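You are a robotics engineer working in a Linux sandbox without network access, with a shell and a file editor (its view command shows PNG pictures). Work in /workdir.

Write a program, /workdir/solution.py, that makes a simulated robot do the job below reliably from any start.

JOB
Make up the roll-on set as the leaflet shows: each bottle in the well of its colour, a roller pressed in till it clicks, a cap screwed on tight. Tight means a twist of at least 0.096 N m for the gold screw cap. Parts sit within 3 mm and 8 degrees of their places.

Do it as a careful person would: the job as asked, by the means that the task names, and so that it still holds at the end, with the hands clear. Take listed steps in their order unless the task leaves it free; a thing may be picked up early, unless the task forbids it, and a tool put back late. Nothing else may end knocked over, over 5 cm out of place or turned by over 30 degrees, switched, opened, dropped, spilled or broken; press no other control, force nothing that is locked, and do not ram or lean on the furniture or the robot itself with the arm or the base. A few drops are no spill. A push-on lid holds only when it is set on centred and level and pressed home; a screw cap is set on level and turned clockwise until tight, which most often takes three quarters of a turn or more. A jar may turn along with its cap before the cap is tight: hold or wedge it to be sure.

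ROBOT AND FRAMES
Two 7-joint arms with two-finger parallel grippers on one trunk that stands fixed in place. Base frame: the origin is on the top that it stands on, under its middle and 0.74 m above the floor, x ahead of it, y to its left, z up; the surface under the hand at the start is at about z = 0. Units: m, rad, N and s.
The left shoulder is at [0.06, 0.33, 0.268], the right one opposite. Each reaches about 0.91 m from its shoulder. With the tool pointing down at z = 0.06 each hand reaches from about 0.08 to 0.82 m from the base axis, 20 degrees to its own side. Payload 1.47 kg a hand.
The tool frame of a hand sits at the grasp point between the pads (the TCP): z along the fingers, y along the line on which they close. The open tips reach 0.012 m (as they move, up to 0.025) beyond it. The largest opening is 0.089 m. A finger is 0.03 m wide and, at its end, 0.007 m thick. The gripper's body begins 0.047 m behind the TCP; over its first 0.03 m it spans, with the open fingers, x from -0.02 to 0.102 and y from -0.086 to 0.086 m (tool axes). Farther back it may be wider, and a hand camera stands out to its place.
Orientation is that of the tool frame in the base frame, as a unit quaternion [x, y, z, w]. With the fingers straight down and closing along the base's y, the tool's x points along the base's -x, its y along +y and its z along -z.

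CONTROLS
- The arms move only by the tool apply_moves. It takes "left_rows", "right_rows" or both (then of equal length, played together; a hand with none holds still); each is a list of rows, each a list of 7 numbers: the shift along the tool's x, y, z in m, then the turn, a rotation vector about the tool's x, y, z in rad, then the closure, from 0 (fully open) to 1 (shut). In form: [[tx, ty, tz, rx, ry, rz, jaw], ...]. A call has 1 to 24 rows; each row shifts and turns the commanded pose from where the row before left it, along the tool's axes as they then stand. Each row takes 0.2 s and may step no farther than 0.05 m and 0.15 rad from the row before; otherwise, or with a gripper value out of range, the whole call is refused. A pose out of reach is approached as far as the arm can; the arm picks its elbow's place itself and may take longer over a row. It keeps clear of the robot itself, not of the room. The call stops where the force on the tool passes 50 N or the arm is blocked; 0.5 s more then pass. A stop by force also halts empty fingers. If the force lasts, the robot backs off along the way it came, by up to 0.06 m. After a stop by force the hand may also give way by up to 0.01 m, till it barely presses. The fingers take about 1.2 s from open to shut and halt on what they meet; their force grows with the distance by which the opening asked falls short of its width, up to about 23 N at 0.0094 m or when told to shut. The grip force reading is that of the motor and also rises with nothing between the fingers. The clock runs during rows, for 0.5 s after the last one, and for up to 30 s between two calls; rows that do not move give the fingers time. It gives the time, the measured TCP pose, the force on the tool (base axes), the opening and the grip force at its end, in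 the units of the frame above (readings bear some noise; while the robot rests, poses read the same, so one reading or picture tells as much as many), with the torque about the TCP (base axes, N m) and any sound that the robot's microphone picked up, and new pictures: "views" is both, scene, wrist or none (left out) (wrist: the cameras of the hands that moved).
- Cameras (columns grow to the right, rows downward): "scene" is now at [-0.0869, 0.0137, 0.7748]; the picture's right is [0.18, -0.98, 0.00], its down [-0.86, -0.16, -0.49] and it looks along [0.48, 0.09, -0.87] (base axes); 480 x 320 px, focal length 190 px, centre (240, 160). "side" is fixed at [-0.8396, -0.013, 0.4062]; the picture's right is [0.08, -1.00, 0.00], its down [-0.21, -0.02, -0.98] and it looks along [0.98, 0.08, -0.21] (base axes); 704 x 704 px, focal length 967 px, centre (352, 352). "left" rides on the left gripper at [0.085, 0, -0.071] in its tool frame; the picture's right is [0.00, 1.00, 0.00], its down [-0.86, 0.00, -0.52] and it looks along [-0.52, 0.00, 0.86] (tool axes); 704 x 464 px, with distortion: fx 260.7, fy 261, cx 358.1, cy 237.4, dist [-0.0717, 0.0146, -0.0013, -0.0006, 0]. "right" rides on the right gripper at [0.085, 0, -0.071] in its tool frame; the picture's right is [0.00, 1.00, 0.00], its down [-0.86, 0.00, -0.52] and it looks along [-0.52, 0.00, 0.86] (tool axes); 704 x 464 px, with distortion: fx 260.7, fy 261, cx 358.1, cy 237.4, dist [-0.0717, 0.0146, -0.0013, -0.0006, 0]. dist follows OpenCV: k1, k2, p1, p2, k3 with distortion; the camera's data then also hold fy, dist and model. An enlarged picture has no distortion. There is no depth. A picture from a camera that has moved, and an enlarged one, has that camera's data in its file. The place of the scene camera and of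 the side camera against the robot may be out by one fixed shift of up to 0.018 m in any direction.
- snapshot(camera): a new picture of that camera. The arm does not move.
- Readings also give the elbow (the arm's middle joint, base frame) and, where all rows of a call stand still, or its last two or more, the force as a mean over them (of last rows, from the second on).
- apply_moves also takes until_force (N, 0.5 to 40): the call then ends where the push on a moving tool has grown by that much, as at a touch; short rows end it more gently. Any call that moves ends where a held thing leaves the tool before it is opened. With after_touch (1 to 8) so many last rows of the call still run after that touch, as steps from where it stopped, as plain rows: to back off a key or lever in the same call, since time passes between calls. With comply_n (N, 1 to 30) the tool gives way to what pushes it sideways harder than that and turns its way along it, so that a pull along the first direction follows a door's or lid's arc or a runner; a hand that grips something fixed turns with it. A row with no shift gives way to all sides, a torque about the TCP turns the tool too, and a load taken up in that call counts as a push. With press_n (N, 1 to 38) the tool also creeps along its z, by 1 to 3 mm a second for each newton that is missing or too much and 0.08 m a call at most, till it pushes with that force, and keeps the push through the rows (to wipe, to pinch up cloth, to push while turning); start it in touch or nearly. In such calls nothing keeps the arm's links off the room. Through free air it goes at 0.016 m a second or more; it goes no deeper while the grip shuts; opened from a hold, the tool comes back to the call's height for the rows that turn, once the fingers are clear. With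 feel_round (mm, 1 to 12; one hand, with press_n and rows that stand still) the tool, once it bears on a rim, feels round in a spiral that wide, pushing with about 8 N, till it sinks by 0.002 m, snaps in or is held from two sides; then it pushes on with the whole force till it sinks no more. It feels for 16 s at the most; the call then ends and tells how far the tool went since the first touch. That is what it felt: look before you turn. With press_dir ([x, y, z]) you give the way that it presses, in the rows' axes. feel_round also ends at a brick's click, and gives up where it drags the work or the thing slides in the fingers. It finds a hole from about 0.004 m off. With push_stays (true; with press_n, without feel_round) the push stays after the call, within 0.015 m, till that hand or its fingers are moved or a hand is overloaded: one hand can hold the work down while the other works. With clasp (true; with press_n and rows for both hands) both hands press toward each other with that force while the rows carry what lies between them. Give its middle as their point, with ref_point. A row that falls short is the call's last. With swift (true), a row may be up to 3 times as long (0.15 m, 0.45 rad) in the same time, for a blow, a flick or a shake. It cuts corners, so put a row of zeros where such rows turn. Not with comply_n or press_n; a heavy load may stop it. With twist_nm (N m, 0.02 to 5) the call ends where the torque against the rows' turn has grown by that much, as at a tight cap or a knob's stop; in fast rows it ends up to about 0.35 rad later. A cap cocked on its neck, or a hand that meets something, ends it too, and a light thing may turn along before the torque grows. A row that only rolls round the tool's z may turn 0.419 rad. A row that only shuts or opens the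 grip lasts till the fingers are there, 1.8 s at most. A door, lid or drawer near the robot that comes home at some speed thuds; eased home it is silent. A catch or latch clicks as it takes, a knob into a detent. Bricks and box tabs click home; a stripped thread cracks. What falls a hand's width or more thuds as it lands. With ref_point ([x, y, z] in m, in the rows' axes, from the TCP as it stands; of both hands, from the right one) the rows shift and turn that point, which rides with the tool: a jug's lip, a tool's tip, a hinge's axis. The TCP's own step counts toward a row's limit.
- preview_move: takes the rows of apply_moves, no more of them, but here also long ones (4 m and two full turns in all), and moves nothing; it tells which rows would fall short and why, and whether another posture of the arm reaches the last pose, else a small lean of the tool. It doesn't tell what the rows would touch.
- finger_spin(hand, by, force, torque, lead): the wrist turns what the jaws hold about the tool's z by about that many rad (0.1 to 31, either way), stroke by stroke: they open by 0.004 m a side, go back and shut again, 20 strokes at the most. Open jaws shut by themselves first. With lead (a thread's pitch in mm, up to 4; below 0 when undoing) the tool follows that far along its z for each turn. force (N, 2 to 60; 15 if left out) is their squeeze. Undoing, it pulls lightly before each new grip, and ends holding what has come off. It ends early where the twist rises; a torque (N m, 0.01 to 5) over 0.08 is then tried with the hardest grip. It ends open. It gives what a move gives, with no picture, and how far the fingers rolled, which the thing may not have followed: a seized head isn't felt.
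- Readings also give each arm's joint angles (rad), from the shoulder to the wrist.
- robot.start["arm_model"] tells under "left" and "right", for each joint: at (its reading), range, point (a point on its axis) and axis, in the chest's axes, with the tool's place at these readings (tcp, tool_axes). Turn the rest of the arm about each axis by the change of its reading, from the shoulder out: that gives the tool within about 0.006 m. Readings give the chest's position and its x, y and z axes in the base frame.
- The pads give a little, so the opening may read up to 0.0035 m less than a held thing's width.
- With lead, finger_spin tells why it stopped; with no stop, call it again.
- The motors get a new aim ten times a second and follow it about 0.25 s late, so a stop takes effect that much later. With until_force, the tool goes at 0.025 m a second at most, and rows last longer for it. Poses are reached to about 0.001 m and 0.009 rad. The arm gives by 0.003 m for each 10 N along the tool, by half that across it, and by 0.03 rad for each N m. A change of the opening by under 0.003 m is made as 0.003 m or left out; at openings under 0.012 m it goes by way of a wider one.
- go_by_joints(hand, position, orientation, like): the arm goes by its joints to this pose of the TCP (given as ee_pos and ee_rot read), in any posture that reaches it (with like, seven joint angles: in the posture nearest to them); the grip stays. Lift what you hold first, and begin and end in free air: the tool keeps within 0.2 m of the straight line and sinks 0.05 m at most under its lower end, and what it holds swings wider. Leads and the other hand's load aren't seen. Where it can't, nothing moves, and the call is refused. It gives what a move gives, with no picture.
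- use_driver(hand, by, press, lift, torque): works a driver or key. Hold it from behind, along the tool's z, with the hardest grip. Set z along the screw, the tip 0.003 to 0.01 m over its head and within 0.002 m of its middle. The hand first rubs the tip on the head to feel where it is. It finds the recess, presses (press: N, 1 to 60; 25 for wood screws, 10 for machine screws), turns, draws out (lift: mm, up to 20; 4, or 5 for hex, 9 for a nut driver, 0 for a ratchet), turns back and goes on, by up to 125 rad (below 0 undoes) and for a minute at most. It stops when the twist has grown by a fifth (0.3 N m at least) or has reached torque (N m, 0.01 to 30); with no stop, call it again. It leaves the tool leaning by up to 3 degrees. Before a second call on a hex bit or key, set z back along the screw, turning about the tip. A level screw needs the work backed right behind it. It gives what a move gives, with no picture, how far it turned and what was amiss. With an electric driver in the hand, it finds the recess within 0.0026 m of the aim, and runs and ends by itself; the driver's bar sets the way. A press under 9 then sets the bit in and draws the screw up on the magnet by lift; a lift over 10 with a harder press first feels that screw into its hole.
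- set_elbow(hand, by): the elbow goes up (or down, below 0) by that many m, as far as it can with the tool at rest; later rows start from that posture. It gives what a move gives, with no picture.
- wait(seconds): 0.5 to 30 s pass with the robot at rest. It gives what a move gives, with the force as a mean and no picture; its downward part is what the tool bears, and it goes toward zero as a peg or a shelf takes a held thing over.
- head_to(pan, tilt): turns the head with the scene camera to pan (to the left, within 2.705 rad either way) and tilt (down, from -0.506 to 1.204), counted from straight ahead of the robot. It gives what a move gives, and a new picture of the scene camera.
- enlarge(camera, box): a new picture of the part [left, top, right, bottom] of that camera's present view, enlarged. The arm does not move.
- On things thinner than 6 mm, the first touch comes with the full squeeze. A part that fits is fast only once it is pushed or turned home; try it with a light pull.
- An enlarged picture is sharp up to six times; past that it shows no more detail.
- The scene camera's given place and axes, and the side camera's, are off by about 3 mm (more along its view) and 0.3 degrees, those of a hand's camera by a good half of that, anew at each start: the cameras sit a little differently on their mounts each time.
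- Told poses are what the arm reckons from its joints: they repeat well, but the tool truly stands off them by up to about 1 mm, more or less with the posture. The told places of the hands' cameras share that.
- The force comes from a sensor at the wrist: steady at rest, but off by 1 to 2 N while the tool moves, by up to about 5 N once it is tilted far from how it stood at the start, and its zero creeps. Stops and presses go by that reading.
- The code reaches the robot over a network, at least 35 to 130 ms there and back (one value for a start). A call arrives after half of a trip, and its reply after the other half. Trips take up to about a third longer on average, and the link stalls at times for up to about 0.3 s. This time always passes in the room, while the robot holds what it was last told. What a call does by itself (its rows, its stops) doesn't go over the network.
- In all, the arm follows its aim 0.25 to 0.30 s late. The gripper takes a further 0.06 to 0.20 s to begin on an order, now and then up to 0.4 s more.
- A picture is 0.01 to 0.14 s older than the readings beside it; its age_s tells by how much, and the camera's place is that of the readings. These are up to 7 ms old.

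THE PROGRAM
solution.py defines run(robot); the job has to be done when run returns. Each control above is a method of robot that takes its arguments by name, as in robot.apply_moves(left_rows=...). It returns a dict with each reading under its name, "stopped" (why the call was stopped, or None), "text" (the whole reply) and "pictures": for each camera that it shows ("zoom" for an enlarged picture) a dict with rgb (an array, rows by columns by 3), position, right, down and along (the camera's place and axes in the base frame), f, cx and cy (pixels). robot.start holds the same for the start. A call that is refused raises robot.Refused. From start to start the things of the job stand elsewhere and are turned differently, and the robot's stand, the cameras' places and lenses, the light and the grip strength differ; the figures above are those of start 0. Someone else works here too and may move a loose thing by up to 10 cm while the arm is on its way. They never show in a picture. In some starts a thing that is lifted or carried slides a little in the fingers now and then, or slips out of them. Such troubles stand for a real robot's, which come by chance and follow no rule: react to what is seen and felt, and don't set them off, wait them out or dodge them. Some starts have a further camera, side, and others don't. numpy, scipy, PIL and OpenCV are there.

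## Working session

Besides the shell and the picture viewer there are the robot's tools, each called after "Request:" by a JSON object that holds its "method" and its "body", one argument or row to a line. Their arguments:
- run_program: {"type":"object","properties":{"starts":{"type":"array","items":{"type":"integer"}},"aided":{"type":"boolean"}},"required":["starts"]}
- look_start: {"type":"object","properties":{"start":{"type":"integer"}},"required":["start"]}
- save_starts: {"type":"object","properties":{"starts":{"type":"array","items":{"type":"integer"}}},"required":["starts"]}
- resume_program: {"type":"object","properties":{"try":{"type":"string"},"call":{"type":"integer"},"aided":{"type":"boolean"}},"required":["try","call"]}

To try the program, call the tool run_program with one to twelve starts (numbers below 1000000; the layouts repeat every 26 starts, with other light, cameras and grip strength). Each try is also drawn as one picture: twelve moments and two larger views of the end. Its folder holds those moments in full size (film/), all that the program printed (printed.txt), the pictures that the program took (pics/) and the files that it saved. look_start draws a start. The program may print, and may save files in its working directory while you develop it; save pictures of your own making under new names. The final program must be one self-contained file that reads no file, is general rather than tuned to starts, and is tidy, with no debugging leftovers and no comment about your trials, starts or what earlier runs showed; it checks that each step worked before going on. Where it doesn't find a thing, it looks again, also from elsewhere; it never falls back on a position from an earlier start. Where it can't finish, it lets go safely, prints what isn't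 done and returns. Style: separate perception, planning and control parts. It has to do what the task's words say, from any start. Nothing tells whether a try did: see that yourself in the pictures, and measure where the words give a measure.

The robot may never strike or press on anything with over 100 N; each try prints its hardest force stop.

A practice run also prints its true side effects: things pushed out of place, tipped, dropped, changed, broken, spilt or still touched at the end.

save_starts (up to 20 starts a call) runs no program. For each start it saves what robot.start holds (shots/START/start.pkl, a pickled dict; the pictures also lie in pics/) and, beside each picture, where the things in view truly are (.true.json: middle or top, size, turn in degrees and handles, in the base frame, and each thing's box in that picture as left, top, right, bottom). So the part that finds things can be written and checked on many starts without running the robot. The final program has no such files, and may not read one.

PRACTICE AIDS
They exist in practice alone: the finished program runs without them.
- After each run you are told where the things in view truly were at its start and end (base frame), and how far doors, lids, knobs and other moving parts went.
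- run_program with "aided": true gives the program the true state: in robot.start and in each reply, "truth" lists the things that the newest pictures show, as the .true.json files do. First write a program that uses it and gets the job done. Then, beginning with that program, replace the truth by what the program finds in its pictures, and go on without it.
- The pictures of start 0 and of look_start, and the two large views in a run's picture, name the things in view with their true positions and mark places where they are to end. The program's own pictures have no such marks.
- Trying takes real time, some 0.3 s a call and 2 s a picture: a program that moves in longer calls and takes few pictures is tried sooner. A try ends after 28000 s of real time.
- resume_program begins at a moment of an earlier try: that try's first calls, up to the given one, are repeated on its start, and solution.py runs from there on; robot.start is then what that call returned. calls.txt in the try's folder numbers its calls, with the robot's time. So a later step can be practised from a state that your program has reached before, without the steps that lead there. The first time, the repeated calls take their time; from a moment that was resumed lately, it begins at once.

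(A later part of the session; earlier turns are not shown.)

```bash
cd /workdir; cat dev/src/30_view.py dev/src/32_find.py
```

```text
# ======================================================================================
# PERCEPTION
# ======================================================================================

# A pixel has a colour where all of its margins are positive. After white balance, warm is
# log(red / green), yellow is log(green / blue), and light is log(green / the picture's usual green).
COLOUR_MARGINS = {
    "red": lambda warm, yellow, light: (warm - 0.58, 0.55 * warm - yellow + 0.05, yellow + 0.25, light + warm + 0.6),
    "green": lambda warm, yellow, light: (-warm - 0.22, yellow - 0.05, light + 1.4),
    "blue": lambda warm, yellow, light: (-yellow - 0.3, -warm + 0.02, light - yellow + 0.9),
    "purple": lambda warm, yellow, light: (-yellow - 0.25, warm - 0.1, light - yellow + 0.9),
    "gold": lambda warm, yellow, light: (yellow - 1.3 * warm - 0.2, warm + 0.12, light + 0.2 + yellow),
    "pale": lambda warm, yellow, light: (0.105 - warm, warm + 0.12, 0.19 - np.abs(yellow), light + 0.2),
    "black": lambda warm, yellow, light: (-0.35 - light - 1.5 * warm,),
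}
# Shaded and slanted faces take on the wood's hue. They count where they join a patch of the plain colour.
FAINT_MARGINS = {
    "red": lambda warm, yellow, light: (warm - 0.45 * yellow - 0.27, warm - 0.25, yellow + 0.25),
    "green": lambda warm, yellow, light: (0.4 * yellow - 0.08 - warm, 0.03 - warm, yellow - 0.03),
    "blue": lambda warm, yellow, light: (-yellow - 0.06, 0.25 - warm),
    "purple": lambda warm, yellow, light: (warm - yellow - 0.2, 0.05 - yellow, 0.1 - yellow - 0.4 * warm, warm),
    "pale": lambda warm, yellow, light: (0.35 - warm - yellow, 0.09 - warm + 0.4 * yellow, yellow + 0.1, light + 0.55),
}


@dataclass
class Camera:
    """What is known of a hand's camera: the colour of white in it, and how far it sits off its told place."""
    white: np.ndarray = field(default_factory=lambda: np.array([189.0, 170.0, 148.0]))
    offset: np.ndarray = field(default_factory=lambda: np.zeros(3))


class View:
    """A picture without lens distortion, with the place it was taken from and the bodies that screen it."""

    def __init__(self, picture, camera):
        self.f, self.middle = picture["f"], np.array([picture["cx"], picture["cy"]]) - 0.5
        self.rgb = np.ascontiguousarray(picture["rgb"])
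        if picture.get("dist") is not None:
            told, plain = (np.array([[self.f, 0, self.middle[0]], [0, fy, self.middle[1]], [0, 0, 1]])
                           for fy in (picture["fy"], self.f))
            self.rgb = cv2.undistort(self.rgb, told, np.array(picture["dist"], float), None, plain)
        axes = Rotation.from_matrix(np.column_stack([picture["right"], picture["down"], picture["along"]]))
        self.tool = pose(picture["position"], axes.as_matrix()) @ inverse(CAMERA_MOUNT)
        self.pose = self.tool @ shifted(CAMERA_MOUNT, camera.offset)
        self.white, self.size = camera.white, np.array(self.rgb.shape[1::-1])
        self.masks, self.screens = {}, []

    @property
    def eye(self):
        return self.pose[:3, 3]

    def project(self, points):
        local = to_local(self.pose, points)
        return self.middle + self.f * local[..., :2] / np.maximum(local[..., 2:], 0.01)

    def pixel_size(self, point):
        return max(to_local(self.pose, point)[2], 0.01) / self.f

    def on_level(self, pixels, height):
        """Where the rays through these pixels meet a level plane."""
        rays = (np.asarray(pixels, float) - self.middle) / self.f @ self.pose[:3, :2].T + self.pose[:3, 2]
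        return self.eye + rays * (height - self.eye[2]) / np.minimum(rays[..., 2:], -1e-3)

    def shows(self, pixels, border=0):
        return ((pixels >= border) & (pixels <= self.size - 1 - border)).all(-1)

    def unscreened(self, points):
        rays = points + np.linspace(0, 0.08, 30)[:, None, None] * unit(self.eye - points)
        clear = np.ones(len(points), bool)
        for screen in self.screens:
            clear &= screen.distance(rays).min(0) > -0.2 * MM
        return clear

    def logs(self):
        """The logarithms of the smoothed, white-balanced picture."""
        smooth = cv2.GaussianBlur(self.rgb.astype(np.float32), (0, 0), 1.0 if self.f > 400 else 0.6)
        return np.log(smooth / self.white.astype(np.float32) + 0.012)

    def mask(self, colour):
        """The patches of a colour, with their holes filled."""
        if colour not in self.masks:
            red, green, blue = cv2.split(self.logs())
            wood = (red - green)[::4, ::4] > 0.12
            usual = np.median(green[::4, ::4][wood]) if wood.mean() > 0.05 else -0.8
            hues = red - green, green - blue, green - usual
            mask = (np.min(COLOUR_MARGINS[colour](*hues), axis=0) > 0).astype(np.uint8)
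            if colour in FAINT_MARGINS and self.f > 400:
                _, labels = cv2.connectedComponents(mask | (np.min(FAINT_MARGINS[colour](*hues), axis=0) > 0))
                plain = np.bincount(labels.ravel(), mask.ravel()) > 0.3 * np.bincount(labels.ravel())
                mask |= plain[labels]
            if self.f > 400:
                mask = cv2.morphologyEx(cv2.medianBlur(mask, 3), cv2.MORPH_CLOSE, np.ones((3, 3)))
            patches = cv2.findContours(mask, cv2.RETR_EXTERNAL, cv2.CHAIN_APPROX_SIMPLE)[0]
            filled = [patch for patch in patches if colour != "pale" or cv2.contourArea(patch) < 0.1 * mask.size]
            self.masks[colour] = cv2.drawContours(mask, filled, -1, 255, cv2.FILLED) | mask * 255
        return self.masks[colour]

    def covered(self, bodies, margin=0):
        """The pixels that these bodies cover, widened by a margin in pixels."""
        mask = np.zeros(self.rgb.shape[:2], np.uint8)
        for body in bodies:
            for piece in body.solid.pieces:
                points = to_world(body.pose, piece)
                if to_local(self.pose, points)[:, 2].max() > 0.01:
                    cv2.fillConvexPoly(mask, cv2.convexHull(self.project(points).round().astype(np.int32)), 1)
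        return cv2.dilate(mask, np.ones((2 * margin + 1,) * 2)) > 0


def sample(image, pixels):
    return cv2.remap(image, pixels.astype(np.float32), None, cv2.INTER_LINEAR, borderMode=cv2.BORDER_REPLICATE)


def outline(view, solid, at, count=70):
    """Points on a solid's outline in a view, with their pixels and outward normals."""
    polygons = []
    for piece in solid.pieces:
        points = to_world(at, piece)
        pixels = view.project(points)
        ring = cv2.convexHull(pixels.astype(np.float32), returnPoints=False)[:, 0]
        ring = np.append(ring, ring[0])
        edges = np.diff(pixels[ring], axis=0)
        lengths = np.maximum(norm(edges), 1e-9)
        polygons.append((points[ring], pixels[ring[:-1]], edges[:, ::-1] * (1, -1) / lengths[:, None], lengths))
    spacing = max(polygon[3].sum() for polygon in polygons) / count
    found = []
    for i, (corners, _, normals, lengths) in enumerate(polygons):
        ends = np.cumsum(lengths)
        along = np.arange(spacing / 2, ends[-1], spacing)
        edge = np.searchsorted(ends, along)
        points = corners[edge + 1] + ((ends[edge] - along) / lengths[edge])[:, None] * (corners[edge] - corners[edge + 1])
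        pixels, outside = view.project(points), np.ones(len(points), bool)
        for _, starts, others, _ in polygons[:i] + polygons[i + 1:]:
            outside &= (pixels @ others.T - (starts * others).sum(1)).max(1) > 0.1 * spacing
        found.append((points[outside], pixels[outside], normals[edge[outside]]))
    return [np.vstack(column) for column in zip(*found)]


def nearest_edges(mask, pixels, normals, reach):
    """Along each normal, how far out the mask ends, and how cleanly; `reach` is in pixels."""
    steps, width = 10, 3
    spacing = max(reach / steps, 0.8)
    offsets = (np.arange(-steps - width, steps + width) + 0.5) * spacing
    profiles = sample(mask, pixels[:, None] + offsets[:, None] * normals[:, None]) / 255
    sums = np.hstack([np.zeros((len(pixels), 1)), np.cumsum(profiles, axis=1)])
    inside, outside = sums[:, width:-width] - sums[:, :-2 * width], sums[:, 2 * width:] - sums[:, width:-width]
    places = np.arange(-steps, steps + 1)
    best = np.argmax((inside - outside) * np.exp(-0.5 * (places / steps) ** 2), axis=1)
    inside, outside = (side[np.arange(len(pixels)), best] for side in (inside, outside))
    return (places[best] + inside + outside - width) * spacing, np.maximum(inside - outside, 0) / width


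@dataclass
class Fit:
    """A fitted pose, and in each view the share of its visible outline that lies on edges of the mask."""
    pose: np.ndarray
    shares: list

    @property
    def share(self):
        return float(np.mean(self.shares))


def fit(sightings, guess, spread, reaches, axes=np.eye(3)):
    """Move a pose until outlines match the masks.

    Each sighting is (view, colour, solid). `spread` is how far the pose may be from the guess, as
    three shifts and three turns along `axes`; `reaches` is how far each round looks for edges.
    Each view may be off sideways as a whole, the more the farther away it is, and its mask may be a
    little too wide or too narrow.
    """
    at, slips, slack = guess, np.zeros((len(sightings), 3)), []
    for view, _, _ in sightings:
        sideways = 0.15 * MM + 0.003 * abs(norm(view.eye - guess[:3, 3]) - 0.12)
        slack += [sideways, sideways, view.pixel_size(guess[:3, 3])]
    stiffness = np.r_[spread, slack] ** -2.0
    for reach in reaches:
        strain = np.r_[(at[:3, 3] - guess[:3, 3]) @ axes, guess[:3, :3] @ rotation_between(guess, at) @ axes, slips.ravel()]
        matrix, pull, shares = np.diag(stiffness), -stiffness * strain, []
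        for i, (view, colour, solid) in enumerate(sightings):
            size = view.pixel_size(at[:3, 3])
            points, pixels, normals = outline(view, solid, at)
            pixels = pixels + (slips[i, :2] + slips[i, 2] * normals) / size
            misses, clarity = nearest_edges(view.mask(colour), pixels, normals, reach / size)
            misses = misses * size
            tolerance = max(0.35 * reach, 0.8 * size)
            seen = view.shows(pixels, 2) & view.unscreened(points)
            weights = seen * clarity ** 2 / (1 + (misses / tolerance) ** 2) ** 2
            matches = seen * (clarity > 0.5) * np.exp(-0.5 * (misses / (1.5 * tolerance)) ** 2)
            shares.append(matches.sum() / max(seen.sum(), (0.3 if view.screens else 0.8) * len(seen)))
            across = np.column_stack([normals, -(normals * (pixels - view.middle)).sum(1) / view.f]) @ view.pose[:3, :3].T
            slopes = np.zeros((len(points), len(stiffness)))
            slopes[:, :6] = np.hstack([across @ axes, np.cross(points - at[:3, 3], across) @ axes])
            slopes[:, 6 + 3 * i:9 + 3 * i] = np.column_stack([normals, np.ones(len(normals))])
            weights = weights * 12 / len(points) / (0.1 * reach + 0.3 * size) ** 2
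            matrix += slopes.T * weights @ slopes
            pull += slopes.T * weights @ misses
        step = np.linalg.solve(matrix, pull)
        at = pose(at[:3, 3] + axes @ step[:3], turn(axes @ step[3:6], 1) @ at[:3, :3])
        slips += step[6:].reshape(-1, 3)
    return Fit(at, shares)


def spread(shift, turning):
    """How far a pose may move: three shifts in mm and three turns in degrees."""
    return np.r_[np.broadcast_to(shift, 3) * MM, np.broadcast_to(turning, 3) * DEG]


ROUGH = np.array([12, 10, 7, 5, 3]) * MM
FINE = np.array([5, 3, 2, 1.5, 1.2, 1.2]) * MM


def patches(view, colour, hidden=None):
    """The pixels of each patch of a colour."""
    mask = view.mask(colour) if hidden is None else view.mask(colour) * ~hidden
    _, labels, stats, _ = cv2.connectedComponentsWithStats(mask)
    return [np.argwhere(labels == label)[:, ::-1] for label in np.flatnonzero(stats[1:, cv2.CC_STAT_AREA] > 20) + 1]


def facing_area(view, point, pixels):
    """The area, square to the line of sight at a point, that so many pixels cover."""
    local = to_local(view.pose, point)
    return pixels * (local[2] / view.f) ** 2 * local[2] / norm(local)


def well_frame(offset):
    return Solid(WELL_FRAME.corners + (offset, 0, 0))


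def find_stand(view):
    """The board's pose and each colour's offset along it, from the row of four coloured well frames."""
    spots = []
    for colour in OIL_COLOURS:
        found = [(view.on_level(patch.mean(0), STAND_TOP), len(patch)) for patch in patches(view, colour)]
        sized = [(facing_area(view, point, area), point) for point, area in found]
        sized = sorted((pair for pair in sized if 0.0006 < pair[0] < 0.003), key=lambda pair: -pair[0])
        spots.append([point for _, point in sized[:5]])
    best, least = None, 0.006
    for row in itertools.product(*spots):
        row = np.array(row)
        middle = row.mean(0)
        along = np.linalg.svd(row - middle)[2][0]
        along = along if np.cross(Z, along) @ middle < 0 else -along
        offsets = WELL_OFFSETS[np.argsort(np.argsort(row @ along))]
        miss = norm(middle + np.outer(offsets, along) - row).max()
        if miss < least:
            best, least = (pose(middle * (1, 1, 0), frame(Z, along)), dict(zip(OIL_COLOURS, offsets))), miss
    return best


def refine_stand(views, board, wells, close=False):
    """The board's pose from its well frames; a close view also tells how its height and level stand to the arm."""
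    sightings = [(view, colour, well_frame(offset)) for view in views for colour, offset in wells.items()]
    freedom = spread((10, 10, 1.5), (0.25, 0.25, 5)) if close else spread((30, 30, 0.01), (0.01, 0.01, 10))
    found = fit(sightings, shifted(board, STAND_TOP * Z), freedom, np.r_[ROUGH, FINE[:5 if close else 2]])
    return Fit(found.pose @ pose(-STAND_TOP * Z), found.shares)


def white_of(view, board):
    """The colour of the stand's white marble in a view."""
    rim = [(u, v, STAND_TOP) for u in np.linspace(-0.13, 0.13, 60) for v in (-0.033, -0.029, 0.029, 0.033)]
    pixels = view.project(to_world(board, rim))
    colours = sample(view.rgb, pixels[view.shows(pixels)][None])[0].astype(float)
    return np.median(colours[colours.sum(1) >= np.median(colours.sum(1))], axis=0)


def find_leaflet(views, board):
    """The leaflet, from where its pale sheet ends against the wood behind the board."""
    foot = np.array([(x, 0, 0) for x in np.linspace(-0.2, 0.2, 21)])
    sides = np.array([(x, -0.57 * z, z) for x in (-0.21, 0.21) for z in np.linspace(0.01, 0.08, 6)])
    inward = np.vstack([np.tile((0, -0.004, 0.007), (len(foot), 1)), -0.008 * np.sign(sides[:, :1]) * X])
    edge = np.vstack([foot, sides])
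    grid = np.array(list(itertools.product(np.arange(-0.2, 0.2, 0.008), np.arange(-0.3, -0.07, 0.006), [0])))
    best, most = None, 0
    for yaw in np.arange(-20, 21, 2) * DEG:
        scores = np.zeros(len(grid))
        for view, side in itertools.product(views, (1, -1)):
            pixels = view.project(to_world(board, grid[:, None] + (edge + side * inward) @ turn(Z, yaw).T))
            scores += side * (sample(view.mask("pale"), pixels) * view.shows(pixels)).mean(1)
        if scores.max() > most:
            best, most = board @ pose(grid[scores.argmax()], turn(Z, yaw)), scores.max()
    if best is None:
        return None
    found = fit([(view, "pale", LEAFLET_FOOT) for view in views], best, spread((30, 30, 0.01), (0.01, 0.01, 10)), np.r_[ROUGH, FINE[:2]])
    return Body("leaflet", LEAFLET, found.pose) if max(found.shares) > 0.15 else None


def camera_offset(view, opening):
    """How far the camera sits from its told place, judged by where it shows the fingertips."""
    found = fit([(view, "black", fingers(opening))], view.tool, spread(10, 0.01), np.r_[ROUGH[2:], FINE], view.tool[:3, :3])
    return -to_local(view.tool, found.pose[:3, 3]), found.share
```

```bash
cd /workdir; cat dev/src/34_parts.py; ls runs | tail -30; cat dev/e11.py
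```

```text
GOOD_SHARE = 0.6


def spots(view, colour, board, known):
    """The pixel of each patch on the table that could be a part of this colour and is none of the known bodies."""
    kind, found = KIND_OF_COLOUR[colour], []
    marble = [Body("stand", FURNITURE["stand"], board)] if kind is ROLLERS else []
    hidden = view.covered(known + marble, margin=2)
    if kind is not BOTTLES:
        hidden |= cv2.dilate(np.max([view.mask(oil) for oil in OIL_COLOURS], axis=0), np.ones((5, 5))) > 0
    for patch in patches(view, colour, hidden):
        middle = patch.mean(0)
        point = view.on_level(middle, 0.02)
        size = facing_area(view, point, len(patch)) / (kind.widths[2] * kind.length)
        if FURNITURE["table"].distance(to_local(board, point[None]))[0] > 0.021 or not 0.25 < size < 4:
            continue
        if kind is BOTTLES or size < 1.6:
            found.append(middle)
        else:
            along = (patch - middle) @ np.linalg.eigh(np.cov(patch.T))[1][:, 1]
            found += [patch[side * along > 0].mean(0) for side in (-1, 1)]
    return found


def resting_height(kind, rotation):
    return -(kind.solid.corners @ rotation[2]).min()


def resting_rotations(kind):
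    """Ways in which a part can stand or lie, spaced closely enough for a fit to reach those between."""
    for tilt in kind.rests:
        if abs(np.sin(tilt)) > 0.1:
            yaws = np.arange(0, 180 if kind is CAPS else 360, 45)
        else:
            yaws = (0,) if kind.round else (0, 30, 60)
        yield from (turn(Z, yaw * DEG) @ turn(Y, tilt) for yaw in yaws)


def loose_spread(kind, shift, turning):
    """The spread of a pose along the part's own axes; a round part need not turn about its axis."""
    return spread(shift, (turning, turning, 0.01 if kind.round else turning))


def look_alikes(kind, at):
    """Poses whose outline may pass for that of the given one."""
    level = frame(at[:3, 2], X + 0.1 * Z if abs(at[2, 2]) > 0.9 else Z)[:, 1]
    yield from (pose(at[:3, 3], turn(level, angle * DEG) @ at[:3, :3]) for angle in (-25, 25))
    if kind is BOTTLES:
        yield at @ pose(rotation=turn(Z, 45 * DEG))
        yield at @ pose((0, 0, -0.011), turn(X, np.pi))
    if kind is ROLLERS:
        yield at @ pose((0, 0, -0.004), turn(X, np.pi))


def improved(kind, sightings, found):
    """The best fit among a given one and those that start from its look-alikes."""
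    for _ in range(3):
        others = [fit(sightings, at, loose_spread(kind, 8, 20), np.r_[ROUGH[2:4], FINE], at[:3, :3])
                  for at in look_alikes(kind, found.pose)]
        best = max(others, key=lambda other: other.share)
        if best.share < found.share + 0.015:
            break
        found = best
    return found


def identify(colour, view, pixel, views, board):
    """The part that makes a patch at a pixel of one view, and how well it fits the views that show its place."""
    kind, place = KIND_OF_COLOUR[colour], view.on_level(pixel, 0.02)
    views = [other for other in views if other.shows(other.project(place), 0.02 / other.pixel_size(place))]
    sightings = [(other, colour, kind.shell) for other in views]
    if not sightings:
        return None, 0
    fits, levels = [], [BOARD_TOP / 2]
    if FURNITURE["stand"].distance(to_local(board, view.on_level([pixel], STAND_TOP + 0.01)))[0] < 0.015:
        levels += [WELL_FLOOR, STAND_TOP]
    for level, rotation in itertools.product(levels, resting_rotations(kind)):
        guess = pose(view.on_level(pixel, resting_height(kind, rotation) + level), rotation)
        fits.append(fit(sightings, guess, spread((20, 20, 6), (15, 15, 40)), ROUGH))
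    fits = [fit(sightings, rough.pose, loose_spread(kind, 6, 20), FINE, rough.pose[:3, :3])
            for rough in sorted(fits, key=lambda rough: -rough.share)[:4]]
    best = max(fits, key=lambda found: found.share)
    best = improved(kind, sightings, best) if best.share > 0.35 else best
    if best.share < GOOD_SHARE and max(best.shares) < GOOD_SHARE + 0.15:
        return None, 0
    return right_way_round(at_rest(Part(colour, best.pose), sightings, best.share, board), views), best.share


def at_rest(part, sightings, share, board):
    """The part laid flat on the surface under it, if the views agree with that; else as it is."""
    kind, tilt = part.kind, angle_between(part.axis, Z)
    rest = min(kind.rests, key=lambda rest: abs(rest - tilt))
    standing = abs(np.sin(rest)) < 0.1
    axis = np.cos(rest) * Z + np.sin(rest) * unit(part.axis * (1, 1, 0))
    rotation = frame(axis, part.pose[:3, 0] if standing else Z)
    under = to_local(board, part.centre * (1, 1, 0))[None]
    level = max(solid.high[2] for name, solid in FURNITURE.items() if name == "table" or solid.distance(under)[0] < 1e-6)
    height = level + resting_height(kind, rotation)
    racked = kind is ROLLERS and rest == 0 and level == RACK_TOP
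    if racked:
        height = level - FLANGE_UNDERSIDE
    if abs(rest - tilt) > (15 if standing else 7) * DEG or abs(height - part.centre[2]) > 6 * MM:
        return part
    found = fit(sightings, pose((*part.centre[:2], height), rotation), flat_spread(3), FINE)
    return Part(part.colour, found.pose, flat=True) if racked or found.share > share - (0.12 if standing else 0.05) else part


def flat_spread(shift):
    return spread((shift, shift, 0.3), (0.3, 0.3, 10))


def right_way_round(part, views, doubt=0.0):
    """Caps and standing rollers have much the same outline from both ends: turn them as their ends show."""
    evidence = mouth_evidence if part.kind is CAPS else ball_evidence if part.kind is ROLLERS else None
    if evidence and sum(evidence(view, part.pose) for view in views) < -doubt:
        return Part(part.colour, part.pose @ pose(rotation=turn(X, np.pi)), part.flat)
    return part


def end_rings(view, at, height, radii):
    """Pixels of rings on the end of a part that faces the camera, and how squarely its top faces it."""
    toward = unit(to_local(at, view.eye))[2]
    rings = [[r * heading(a) + np.sign(toward) * height * Z for a in np.arange(40) * 9 * DEG] for r in radii]
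    return view.project(to_world(at, rings)), toward


def ball_evidence(view, roller):
    """How much a view speaks for a standing roller's glinting ball being where its pose has it (below 0: against)."""
    pixels, toward = end_rings(view, roller, 11 * MM, np.array([0.8, 1.8, 2.8]) * MM)
    if abs(roller[2, 2]) < 0.9 or not view.shows(pixels).all() or (sample(view.mask("pale"), pixels) > 0).mean() < 0.7:
        return 0.0
    contrast = np.ptp(np.percentile(sample(view.logs(), pixels).mean(-1), (20, 80)))
    return toward * abs(toward) * np.clip(np.log(contrast / 0.15 + 1e-3), -1, 1)


def mouth_evidence(view, cap):
    """How much a view speaks for the cap's open end being where its pose has it (below 0: against)."""
    pixels, toward = end_rings(view, cap, CAP.high[2], (8 * MM, 11 * MM))
    if not view.shows(pixels).all() or (sample(view.mask("gold"), pixels[1:]) > 0).mean() < 0.7:
        return 0.0
    inner, rim = sample(view.logs(), pixels)
    contrast = np.percentile(norm(inner - rim), 60)
    return -toward * abs(toward) * np.clip(np.log(contrast / 0.45 + 1e-3), -1, 1)


def refit(part, view):
    """The part as a close view shows it, or None if it is not where it was."""
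    freedom = flat_spread(3) if part.flat else spread((2.5, 2.5, 2), 4)
    found = fit([(view, part.colour, part.kind.shell)], part.pose, freedom, FINE)
    if found.share < GOOD_SHARE or norm(found.pose[:3, 3] - part.centre) > 5 * MM:
        return None
    return Part(part.colour, found.pose, part.flat)


def fit_held(part, tool, views, freedom):
    """A part that a tool holds, as far as the views show it. It may have swung, or slid down or toward the fingertips."""
    sightings = [(view, part.colour, part.kind.shell) for view in views]
    down, along = tool[:3, 1] * tool[2, 1] - Z, tool[:3, 2]
    small = [slide * down for slide in np.array([0, 4, 8]) * MM]
    large = [slide * way for slide in np.arange(0.006, 0.4 * part.kind.length, 0.005) for way in (down, along)]
    for slides, most in ((small, 0.45), (large, GOOD_SHARE)):
        best = None
        for slide in slides:
            found = fit(sightings, shifted(part.pose, slide), freedom, np.r_[ROUGH[2:], FINE], tool[:3, :3])
            if min(found.shares) > most:
                best, most = Part(part.colour, found.pose), min(found.shares) + 0.06
        if best:
            return best
    return part


def clash(part, other):
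    """Whether two findings cannot both be true: they share a place, or are bottles of one colour."""
    return other.distance(part.centre[None])[0] < 0.003 or part.kind is BOTTLES and part.colour == other.colour


def find_parts(colours, stations, board, known):
    """The parts of these colours; each station is a wide view and the enlarged views taken with it."""
    shares = {}
    for colour, (wide, _), _ in itertools.product(colours, stations, range(2)):
        for pixel in spots(wide, colour, board, known + list(shares)):
            place = wide.on_level(pixel, 0.02)
            views = [min(zooms, key=lambda zoom: norm(zoom.project(place) - zoom.size / 2)) for _, zooms in stations if zooms]
            part, share = identify(colour, wide, pixel, views, board)
            rivals = [other for other in known + list(shares) if part and isinstance(other, Part) and clash(part, other)]
            if part and all(other.colour == colour and shares.get(other, 1) < share for other in rivals):
                shares = {other: its_share for other, its_share in shares.items() if other not in rivals} | {part: share}
    return list(shares)


037_start28
037_start29
037_start30
037_start31
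037_start32
037_start33
037_start34
038_start35
038_start36
038_start37
038_start38
038_start39
038_start40
038_start41
038_start42
038_start43
038_start44
038_start45
038_start46
039_start26
039_start47
039_start48
039_start49
039_start62
039_start63
039_start67
039_start68
039_start72
039_start73
040_start72
def run(robot):
    R,h=bare_hand(robot,'right')
    rep=h.play(h.rows(h.pose@pose((0,0,0.05)),0.025)); print(tail(R)); print({k:v for k,v in rep.items() if not k.startswith(('left','right','pict','text'))})
    h.aim=h.pose; h.slide(backed_off(h.pose,0.06))
    rep=robot.preview_move(right_rows=[[0,0,0.1,0,0,0,0.5]]); print(rep['text'][:600]); print({k:v for k,v in rep.items() if not k.startswith(('left','right','pict','text'))})
```

```bash
cd /workdir; cat runs/040_start72/printed.txt | cut -c1-1500; ls runs/040_start72; cat dev/ev.sh; dev/ev.sh 039_start72 | tail -80
```

```text
{'stopped': None, 'time': 962.2, 'chest position': [-0.0001, 0.0001, 0.2681], 'chest axes': [[1.0, 0.0, 0.0], [0.0, 1.0, 0.0], [0.0, 0.0, 1.0]], 'head pan, tilt': [1.211, 1.133]}
every row is in reach
{'stopped': None, 'every row is in reach': ''}
calls.txt
events.txt
film
film.png
printed.txt
solution.py
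trace.txt
#!/bin/bash
# usage: ev.sh run_start  -> condensed events
grep -v "checkpoint\|press \|held \|lined\|snap\|taken\|twist True\|rose to the torque\|stopped in row.*FORCE" /workdir/runs/$1/events.txt | sed -E "s/surveyed.*/surveyed/; s/ 'attempt',//" | cut -c1-${2:-170}
#260 t424 r686  pick pale roller left pass [0.284 0.152 0.005] tilt 101 flat 0 cost 1.9 open 27 pitch 90 lean 11 back 0.08 
#280 t458 r740   refused go_by_joints it found no way there; nothing moved
#280 t458 r741   refused go_by_joints it found no way there; nothing moved
#294 t480 r777 STEP press_roller purple
#296 t494 r795   HEAD [1.211, 1.133]
#296 t494 r802  pick pale roller left push [ 0.075 -0.028  0.009] tilt 100 flat 1 cost 7.4 open 0 pitch 93 lean 20 back 0.08 [0.04  0.069 0.   ]
#320 t527 r853 surveyed
#320 t527 r860   HEAD [1.211, 1.133]
#320 t527 r865  pick pale roller right push [ 0.077 -0.02   0.009] tilt 100 flat 1 cost 7.1 open 0 pitch 96 lean 20 back 0.08 [0.021 0.077 0.   ]
#343 t568 r918 surveyed
#343 t568 r925   HEAD [1.211, 1.133]
#343 t568 r933  pick pale roller left push [ 0.077 -0.018  0.009] tilt 100 flat 1 cost 7.7 open 0 pitch 92 lean 35 back 0.08 [0.019 0.072 0.   ]
#367 t615 r990 surveyed
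#367 t615 r997   HEAD [1.211, 1.133]
#367 t615 r1004  pick pale roller right push [ 0.079 -0.007  0.009] tilt 100 flat 1 cost 8.0 open 0 pitch 90 lean 35 back 0.08 [0.018 0.068 0.   ]
#399 t662 r1071 surveyed
#399 t662 r1071   HEAD [1.211, 1.133]
#399 t662 r1071  pick pale roller right pass [ 0.089 -0.002  0.009] tilt 100 flat 1 cost 3.3 open 22 pitch 90 lean 18 back 0.08 
#432 t722 r1151 STEP screw_cap red
#432 t722 r1152  pick gold cap left pass [0.522 0.392 0.013] tilt 90 flat 1 cost 1.5 open 38 pitch 90 lean 0 back 0.08 
#451 t753 r1187   refused go_by_joints it found no way there; nothing moved
#461 t826 r1283    spin 12.392 [ 0.1  1.4 -6.9]
#466 t831 r1292 STEP screw_cap green
#466 t831 r1293  pick gold cap left pass [0.251 0.268 0.013] tilt 90 flat 1 cost 2.5 open 38 pitch 90 lean 0 back 0.08 
#475 t846 r1312   refused go_by_joints it found no way there; nothing moved
#476 t849 r1315   refused go_by_joints it found no way there; nothing moved
#498 t936 r1457    spin 12.549 [ 0.2  0.8 -8.9]
#503 t942 r1467 STEP screw_cap blue
#503 t942 r1478  pick gold cap right shift [ 0.106 -0.253  0.022] tilt 90 flat 1 cost 5.9 open 44 pitch 90 lean 30 back 0.08 
#511 t963 r1498   MISSED 0.0439
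#511 t963 r1498 SETBACK the right hand missed the gold cap ['attempt', 'screw_cap', 'set_in', 'fetch', 'take_up']
#538 t986 r1543 surveyed
#538 t986 r1543 STEP screw_cap blue
#538 t986 r1588  pick gold cap right push [ 0.06  -0.197  0.022] tilt 90 flat 1 cost 7.5 open 0 pitch 117 lean 35 back 0.08 [-0.018  0.018  0.   ]
#558 t1045 r1648 surveyed
#558 t1045 r1649  pick gold cap right pass [ 0.056 -0.182  0.022] tilt 90 flat 1 cost 3.3 open 38 pitch 105 lean 15 back 0.08 
#568 t1066 r1688   refused go_by_joints it found no way there; nothing moved
#568 t1066 r1689   refused go_by_joints it found no way there; nothing moved
#593 t1163 r1843    spin 12.374 [-0.7  0.4 -6.6]
#598 t1168 r1852 STEP screw_cap purple
#598 t1168 r1856  pick gold cap left shift [ 0.095 -0.262  0.022] tilt 90 flat 1 cost 7.8 open 44 pitch 90 lean 45 back 0.08 
#607 t1184 r1871   MISSED 0.0439
#607 t1184 r1871 SETBACK the left hand missed the gold cap ['attempt', 'screw_cap', 'set_in', 'fetch', 'take_up']
#632 t1207 r1913 surveyed
#632 t1207 r1913 STEP screw_cap purple
#632 t1207 r1918  pick gold cap right push [ 0.094 -0.262  0.022] tilt 90 flat 1 cost 8.9 open 0 pitch 95 lean 35 back 0.08 [-0.069  0.04   0.   ]
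#650 t1239 r1961 surveyed
#650 t1239 r1968  pick gold cap left push [ 0.095 -0.262  0.022] tilt 90 flat 1 cost 9.1 open 0 pitch 85 lean 47 back 0.08 [-0.049  0.049  0.   ]
#670 t1281 r2018 surveyed
#670 t1281 r2024  pick gold cap right push [ 0.094 -0.262  0.022] tilt 90 flat 1 cost 9.3 open 0 pitch 103 lean 35 back 0.08 [ 0.063 -0.017  0.   ]
#688 t1318 r2070 surveyed
#688 t1318 r2076  pick gold cap right shift [ 0.095 -0.262  0.022] tilt 90 flat 1 cost 9.6 open 44 pitch 90 lean 30 back 0.08 
#698 t1343 r2104   MISSED 0.0439
#698 t1343 r2104 SETBACK the right hand missed the gold cap ['attempt', 'screw_cap', 'set_in', 'fetch', 'take_up']
#725 t1373 r2151 surveyed
#725 t1373 r2151 STEP screw_cap purple
#725 t1373 r2159  pick gold cap right push [ 0.094 -0.262  0.022] tilt 90 flat 1 cost 10.1 open 0 pitch 85 lean 47 back 0.08 [-0.049  0.049  0.   ]
#744 t1417 r2213 surveyed
#744 t1417 r2220  pick gold cap left push [ 0.094 -0.262  0.022] tilt 90 flat 1 cost 10.1 open 0 pitch 103 lean 35 back 0.16 [ 0.063 -0.017  0.   ]
#768 t1472 r2274 surveyed
#768 t1472 r2284  pick gold cap left push [ 0.094 -0.262  0.022] tilt 90 flat 1 cost 10.3 open 0 pitch 85 lean 47 back 0.16 [-0.049  0.049  0.   ]
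#788 t1520 r2336 surveyed
#788 t1520 r2341  pick gold cap left shift [ 0.094 -0.262  0.022] tilt 90 flat 1 cost 10.8 open 44 pitch 90 lean 45 back 0.08 
#797 t1542 r2359   MISSED 0.0437
#797 t1542 r2359 SETBACK the left hand missed the gold cap ['attempt', 'screw_cap', 'set_in', 'fetch', 'take_up']
#822 t1565 r2398 surveyed
#822 t1565 r2398 STEP screw_cap purple
#822 t1565 r2406  pick gold cap left push [ 0.094 -0.262  0.022] tilt 90 flat 1 cost 10.9 open 0 pitch 107 lean 47 back 0.16 [ 0.063 -0.017  0.   ]
#845 t1614 r2461 surveyed
#845 t1614 r2468  pick gold cap right push [ 0.094 -0.262  0.022] tilt 90 flat 1 cost 11.4 open 0 pitch 85 lean 47 back 0.08 [-0.049  0.049  0.   ]
#864 t1652 r2516 surveyed
#864 t1652 r2522  pick gold cap left push [ 0.095 -0.262  0.022] tilt 90 flat 1 cost 12.1 open 0 pitch 85 lean 47 back 0.08 [-0.049  0.049  0.   ]
#884 t1694 r2567 surveyed
#884 t1694 r2574  pick gold cap right push [ 0.094 -0.262  0.022] tilt 90 flat 1 cost 12.3 open 0 pitch 103 lean 35 back 0.08 [ 0.063 -0.017  0.   ]
#902 t1731 r2612 surveyed
#902 t1731 r2618  pick gold cap right shift [ 0.095 -0.262  0.022] tilt 90 flat 1 cost 12.5 open 44 pitch 90 lean 30 back 0.08 
#913 t1756 r2636   MISSED 0.0439
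#913 t1756 r2636 SETBACK the right hand missed the gold cap ['attempt', 'screw_cap', 'set_in', 'fetch', 'take_up']
#940 t1786 r2680 surveyed
#942 t1799 r2689 END
```

```bash
cd /workdir; cat layouts.txt | head -60; ls dev
```

```text
2.3.5 1.16.1 4.12.0 12.3.0
== start 0 side
   blue roll-on bottle    [0.506, 0.377, 0.042] [0.028, 0.028, 0.066] -155.0 0 
   gold screw cap         [0.114, -0.066, 0.022] [0.026, 0.026, 0.032] -118.0 90 
   gold screw cap         [0.139, 0.074, 0.016] [0.026, 0.026, 0.032] 107.0 180 
   gold screw cap         [0.587, 0.378, 0.022] [0.026, 0.026, 0.032] 45.0 90 
   gold screw cap         [0.603, 0.307, 0.022] [0.026, 0.026, 0.032] -43.0 90 
   green roll-on bottle   [0.197, -0.107, 0.042] [0.028, 0.028, 0.066] 68.0 0 
   marble oil stand       [0.339, 0.134, 0.024] [0.27, 0.076, 0.03] -135.0 0 
   purple roll-on bottle  [0.515, 0.125, 0.014] [0.028, 0.028, 0.066] -111.0 90 
   red roll-on bottle     [0.392, 0.03, 0.014] [0.028, 0.028, 0.066] 139.0 90 
   roll-on board          [0.339, 0.134, 0.011] [0.72, 0.15, 0.021] -135.0 0 
   roll-on set leaflet    [0.556, -0.018, 0.133] [0.42, 0.193, 0.265] -134.0 0 
   roller ball insert     [0.168, -0.159, 0.008] [0.018, 0.018, 0.024] -6.0 100 
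   roller ball insert     [0.317, -0.034, 0.009] [0.018, 0.018, 0.024] -140.0 101 
   roller ball insert     [0.393, 0.312, 0.009] [0.018, 0.018, 0.024] -177.0 83 
   roller ball insert     [0.55, 0.215, 0.008] [0.018, 0.018, 0.024] 30.0 100 
== start 1 side
   blue roll-on bottle    [0.513, 0.301, 0.042] [0.028, 0.028, 0.066] 129.0 0 
   gold screw cap         [0.104, -0.075, 0.022] [0.026, 0.026, 0.032] 168.0 90 
   gold screw cap         [0.166, -0.033, 0.022] [0.026, 0.026, 0.032] -163.0 90 
   gold screw cap         [0.411, 0.432, 0.013] [0.026, 0.026, 0.032] 102.0 90 
   gold screw cap         [0.442, 0.447, 0.013] [0.026, 0.026, 0.032] 177.0 90 
   green roll-on bottle   [0.222, -0.079, 0.042] [0.028, 0.028, 0.066] -36.0 0 
   marble oil stand       [0.339, 0.134, 0.024] [0.27, 0.076, 0.03] -135.0 0 
   purple roll-on bottle  [0.502, 0.24, 0.042] [0.028, 0.028, 0.066] -123.0 0 
   red roll-on bottle     [0.233, -0.007, 0.042] [0.028, 0.028, 0.066] 20.0 0 
   roll-on board          [0.339, 0.134, 0.011] [0.72, 0.15, 0.021] -135.0 0 
   roll-on set leaflet    [0.466, -0.033, 0.133] [0.42, 0.193, 0.265] -136.0 0 
   roller ball insert     [0.11, -0.215, 0.009] [0.018, 0.018, 0.024] -56.0 101 
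   roller ball insert     [0.29, -0.015, 0.017] [0.018, 0.018, 0.024] -78.0 102 
   roller ball insert     [0.448, 0.26, 0.017] [0.018, 0.018, 0.024] -25.0 100 
   roller ball insert     [0.558, 0.397, 0.017] [0.018, 0.018, 0.024] -53.0 100 
== start 2 side
   blue roll-on bottle    [0.562, 0.387, 0.042] [0.028, 0.028, 0.066] 25.0 0 
   gold screw cap         [0.015, -0.156, 0.013] [0.026, 0.026, 0.032] 35.0 90 
   gold screw cap         [0.284, -0.155, 0.013] [0.026, 0.026, 0.032] -39.0 90 
   gold screw cap         [0.291, 0.292, 0.013] [0.026, 0.026, 0.032] -30.0 90 
   gold screw cap         [0.351, 0.323, 0.013] [0.026, 0.026, 0.032] 12.0 90 
   green roll-on bottle   [0.113, 0.078, 0.014] [0.028, 0.028, 0.066] -73.0 90 
   marble oil stand       [0.339, 0.134, 0.024] [0.27, 0.076, 0.03] -135.0 0 
   purple roll-on bottle  [0.373, 0.076, 0.042] [0.028, 0.028, 0.066] 48.0 0 
   red roll-on bottle     [0.409, 0.103, 0.042] [0.028, 0.028, 0.066] 43.0 0 
   roll-on board          [0.339, 0.134, 0.011] [0.72, 0.15, 0.021] -135.0 0 
   roll-on set leaflet    [0.494, -0.081, 0.133] [0.42, 0.193, 0.265] -132.0 0 
   roller ball insert     [0.162, -0.142, 0.018] [0.018, 0.018, 0.024] -176.0 101 
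   roller ball insert     [0.324, -0.012, 0.008] [0.018, 0.018, 0.024] 68.0 100 
   roller ball insert     [0.483, 0.115, 0.009] [0.018, 0.018, 0.024] 114.0 101 
   roller ball insert     [0.53, 0.349, 0.017] [0.018, 0.018, 0.024] 108.0 100 
== start 3 side
   blue roll-on bottle    [0.691, 0.362, 0.014] [0.028, 0.028, 0.066] 29.0 90 
   gold screw cap         [0.076, -0.061, 0.022] [0.026, 0.026, 0.032] 14.0 90 
   gold screw cap         [0.107, 0.085, 0.013] [0.026, 0.026, 0.032] -33.0 90 
   gold screw cap         [0.407, 0.305, 0.022] [0.026, 0.026, 0.032] 135.0 90 
   gold screw cap         [0.544, 0.347, 0.022] [0.026, 0.026, 0.032] -126.0 90 
   green roll-on bottle   [0.159, -0.08, 0.042] [0.028, 0.028, 0.066] -18.0 0 
   marble oil stand       [0.339, 0.134, 0.024] [0.27, 0.076, 0.03] -135.0 0 
   purple roll-on bottle  [0.392, 0.009, 0.014] [0.028, 0.028, 0.066] 178.0 90 
   red roll-on bottle     [0.26, -0.045, 0.042] [0.028, 0.028, 0.066] 48.0 0 
   roll-on board          [0.339, 0.134, 0.011] [0.72, 0.15, 0.021] -135.0 0 
build.sh
data.py
e1.py
e10.py
e11.py
e2.py
e3.py
e4.py
e5.py
e6.py
e7.py
e8.py
e9.py
ev.sh
fits.pkl
full.py
g1.py
held.py
kin0.py
log.py
m1.png
m2.png
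mont.py
shapefit.py
sol.py
src
src_ctx5
src_ctx7a
t1.py
t10.py
t11.py
t12.py
t13.py
t14.py
t15.py
t16.out
t16.py
t17.py
t18.py
t19.py
t2.py
t20.py
t21.py
t22.py
t23.py
t24.py
t25.py
t26.py
t27.py
t28.py
t29.py
t3.py
t30.py
t31.py
t32.py
t33.py
t34.py
t35.py
t36.py
t37.py
t38.py
t4.py
t5.py
t6.py
t7.py
t8.py
t9.py
topview.py
vtools.py
worlds.pkl
worlds_old.pkl
xlib.py
```

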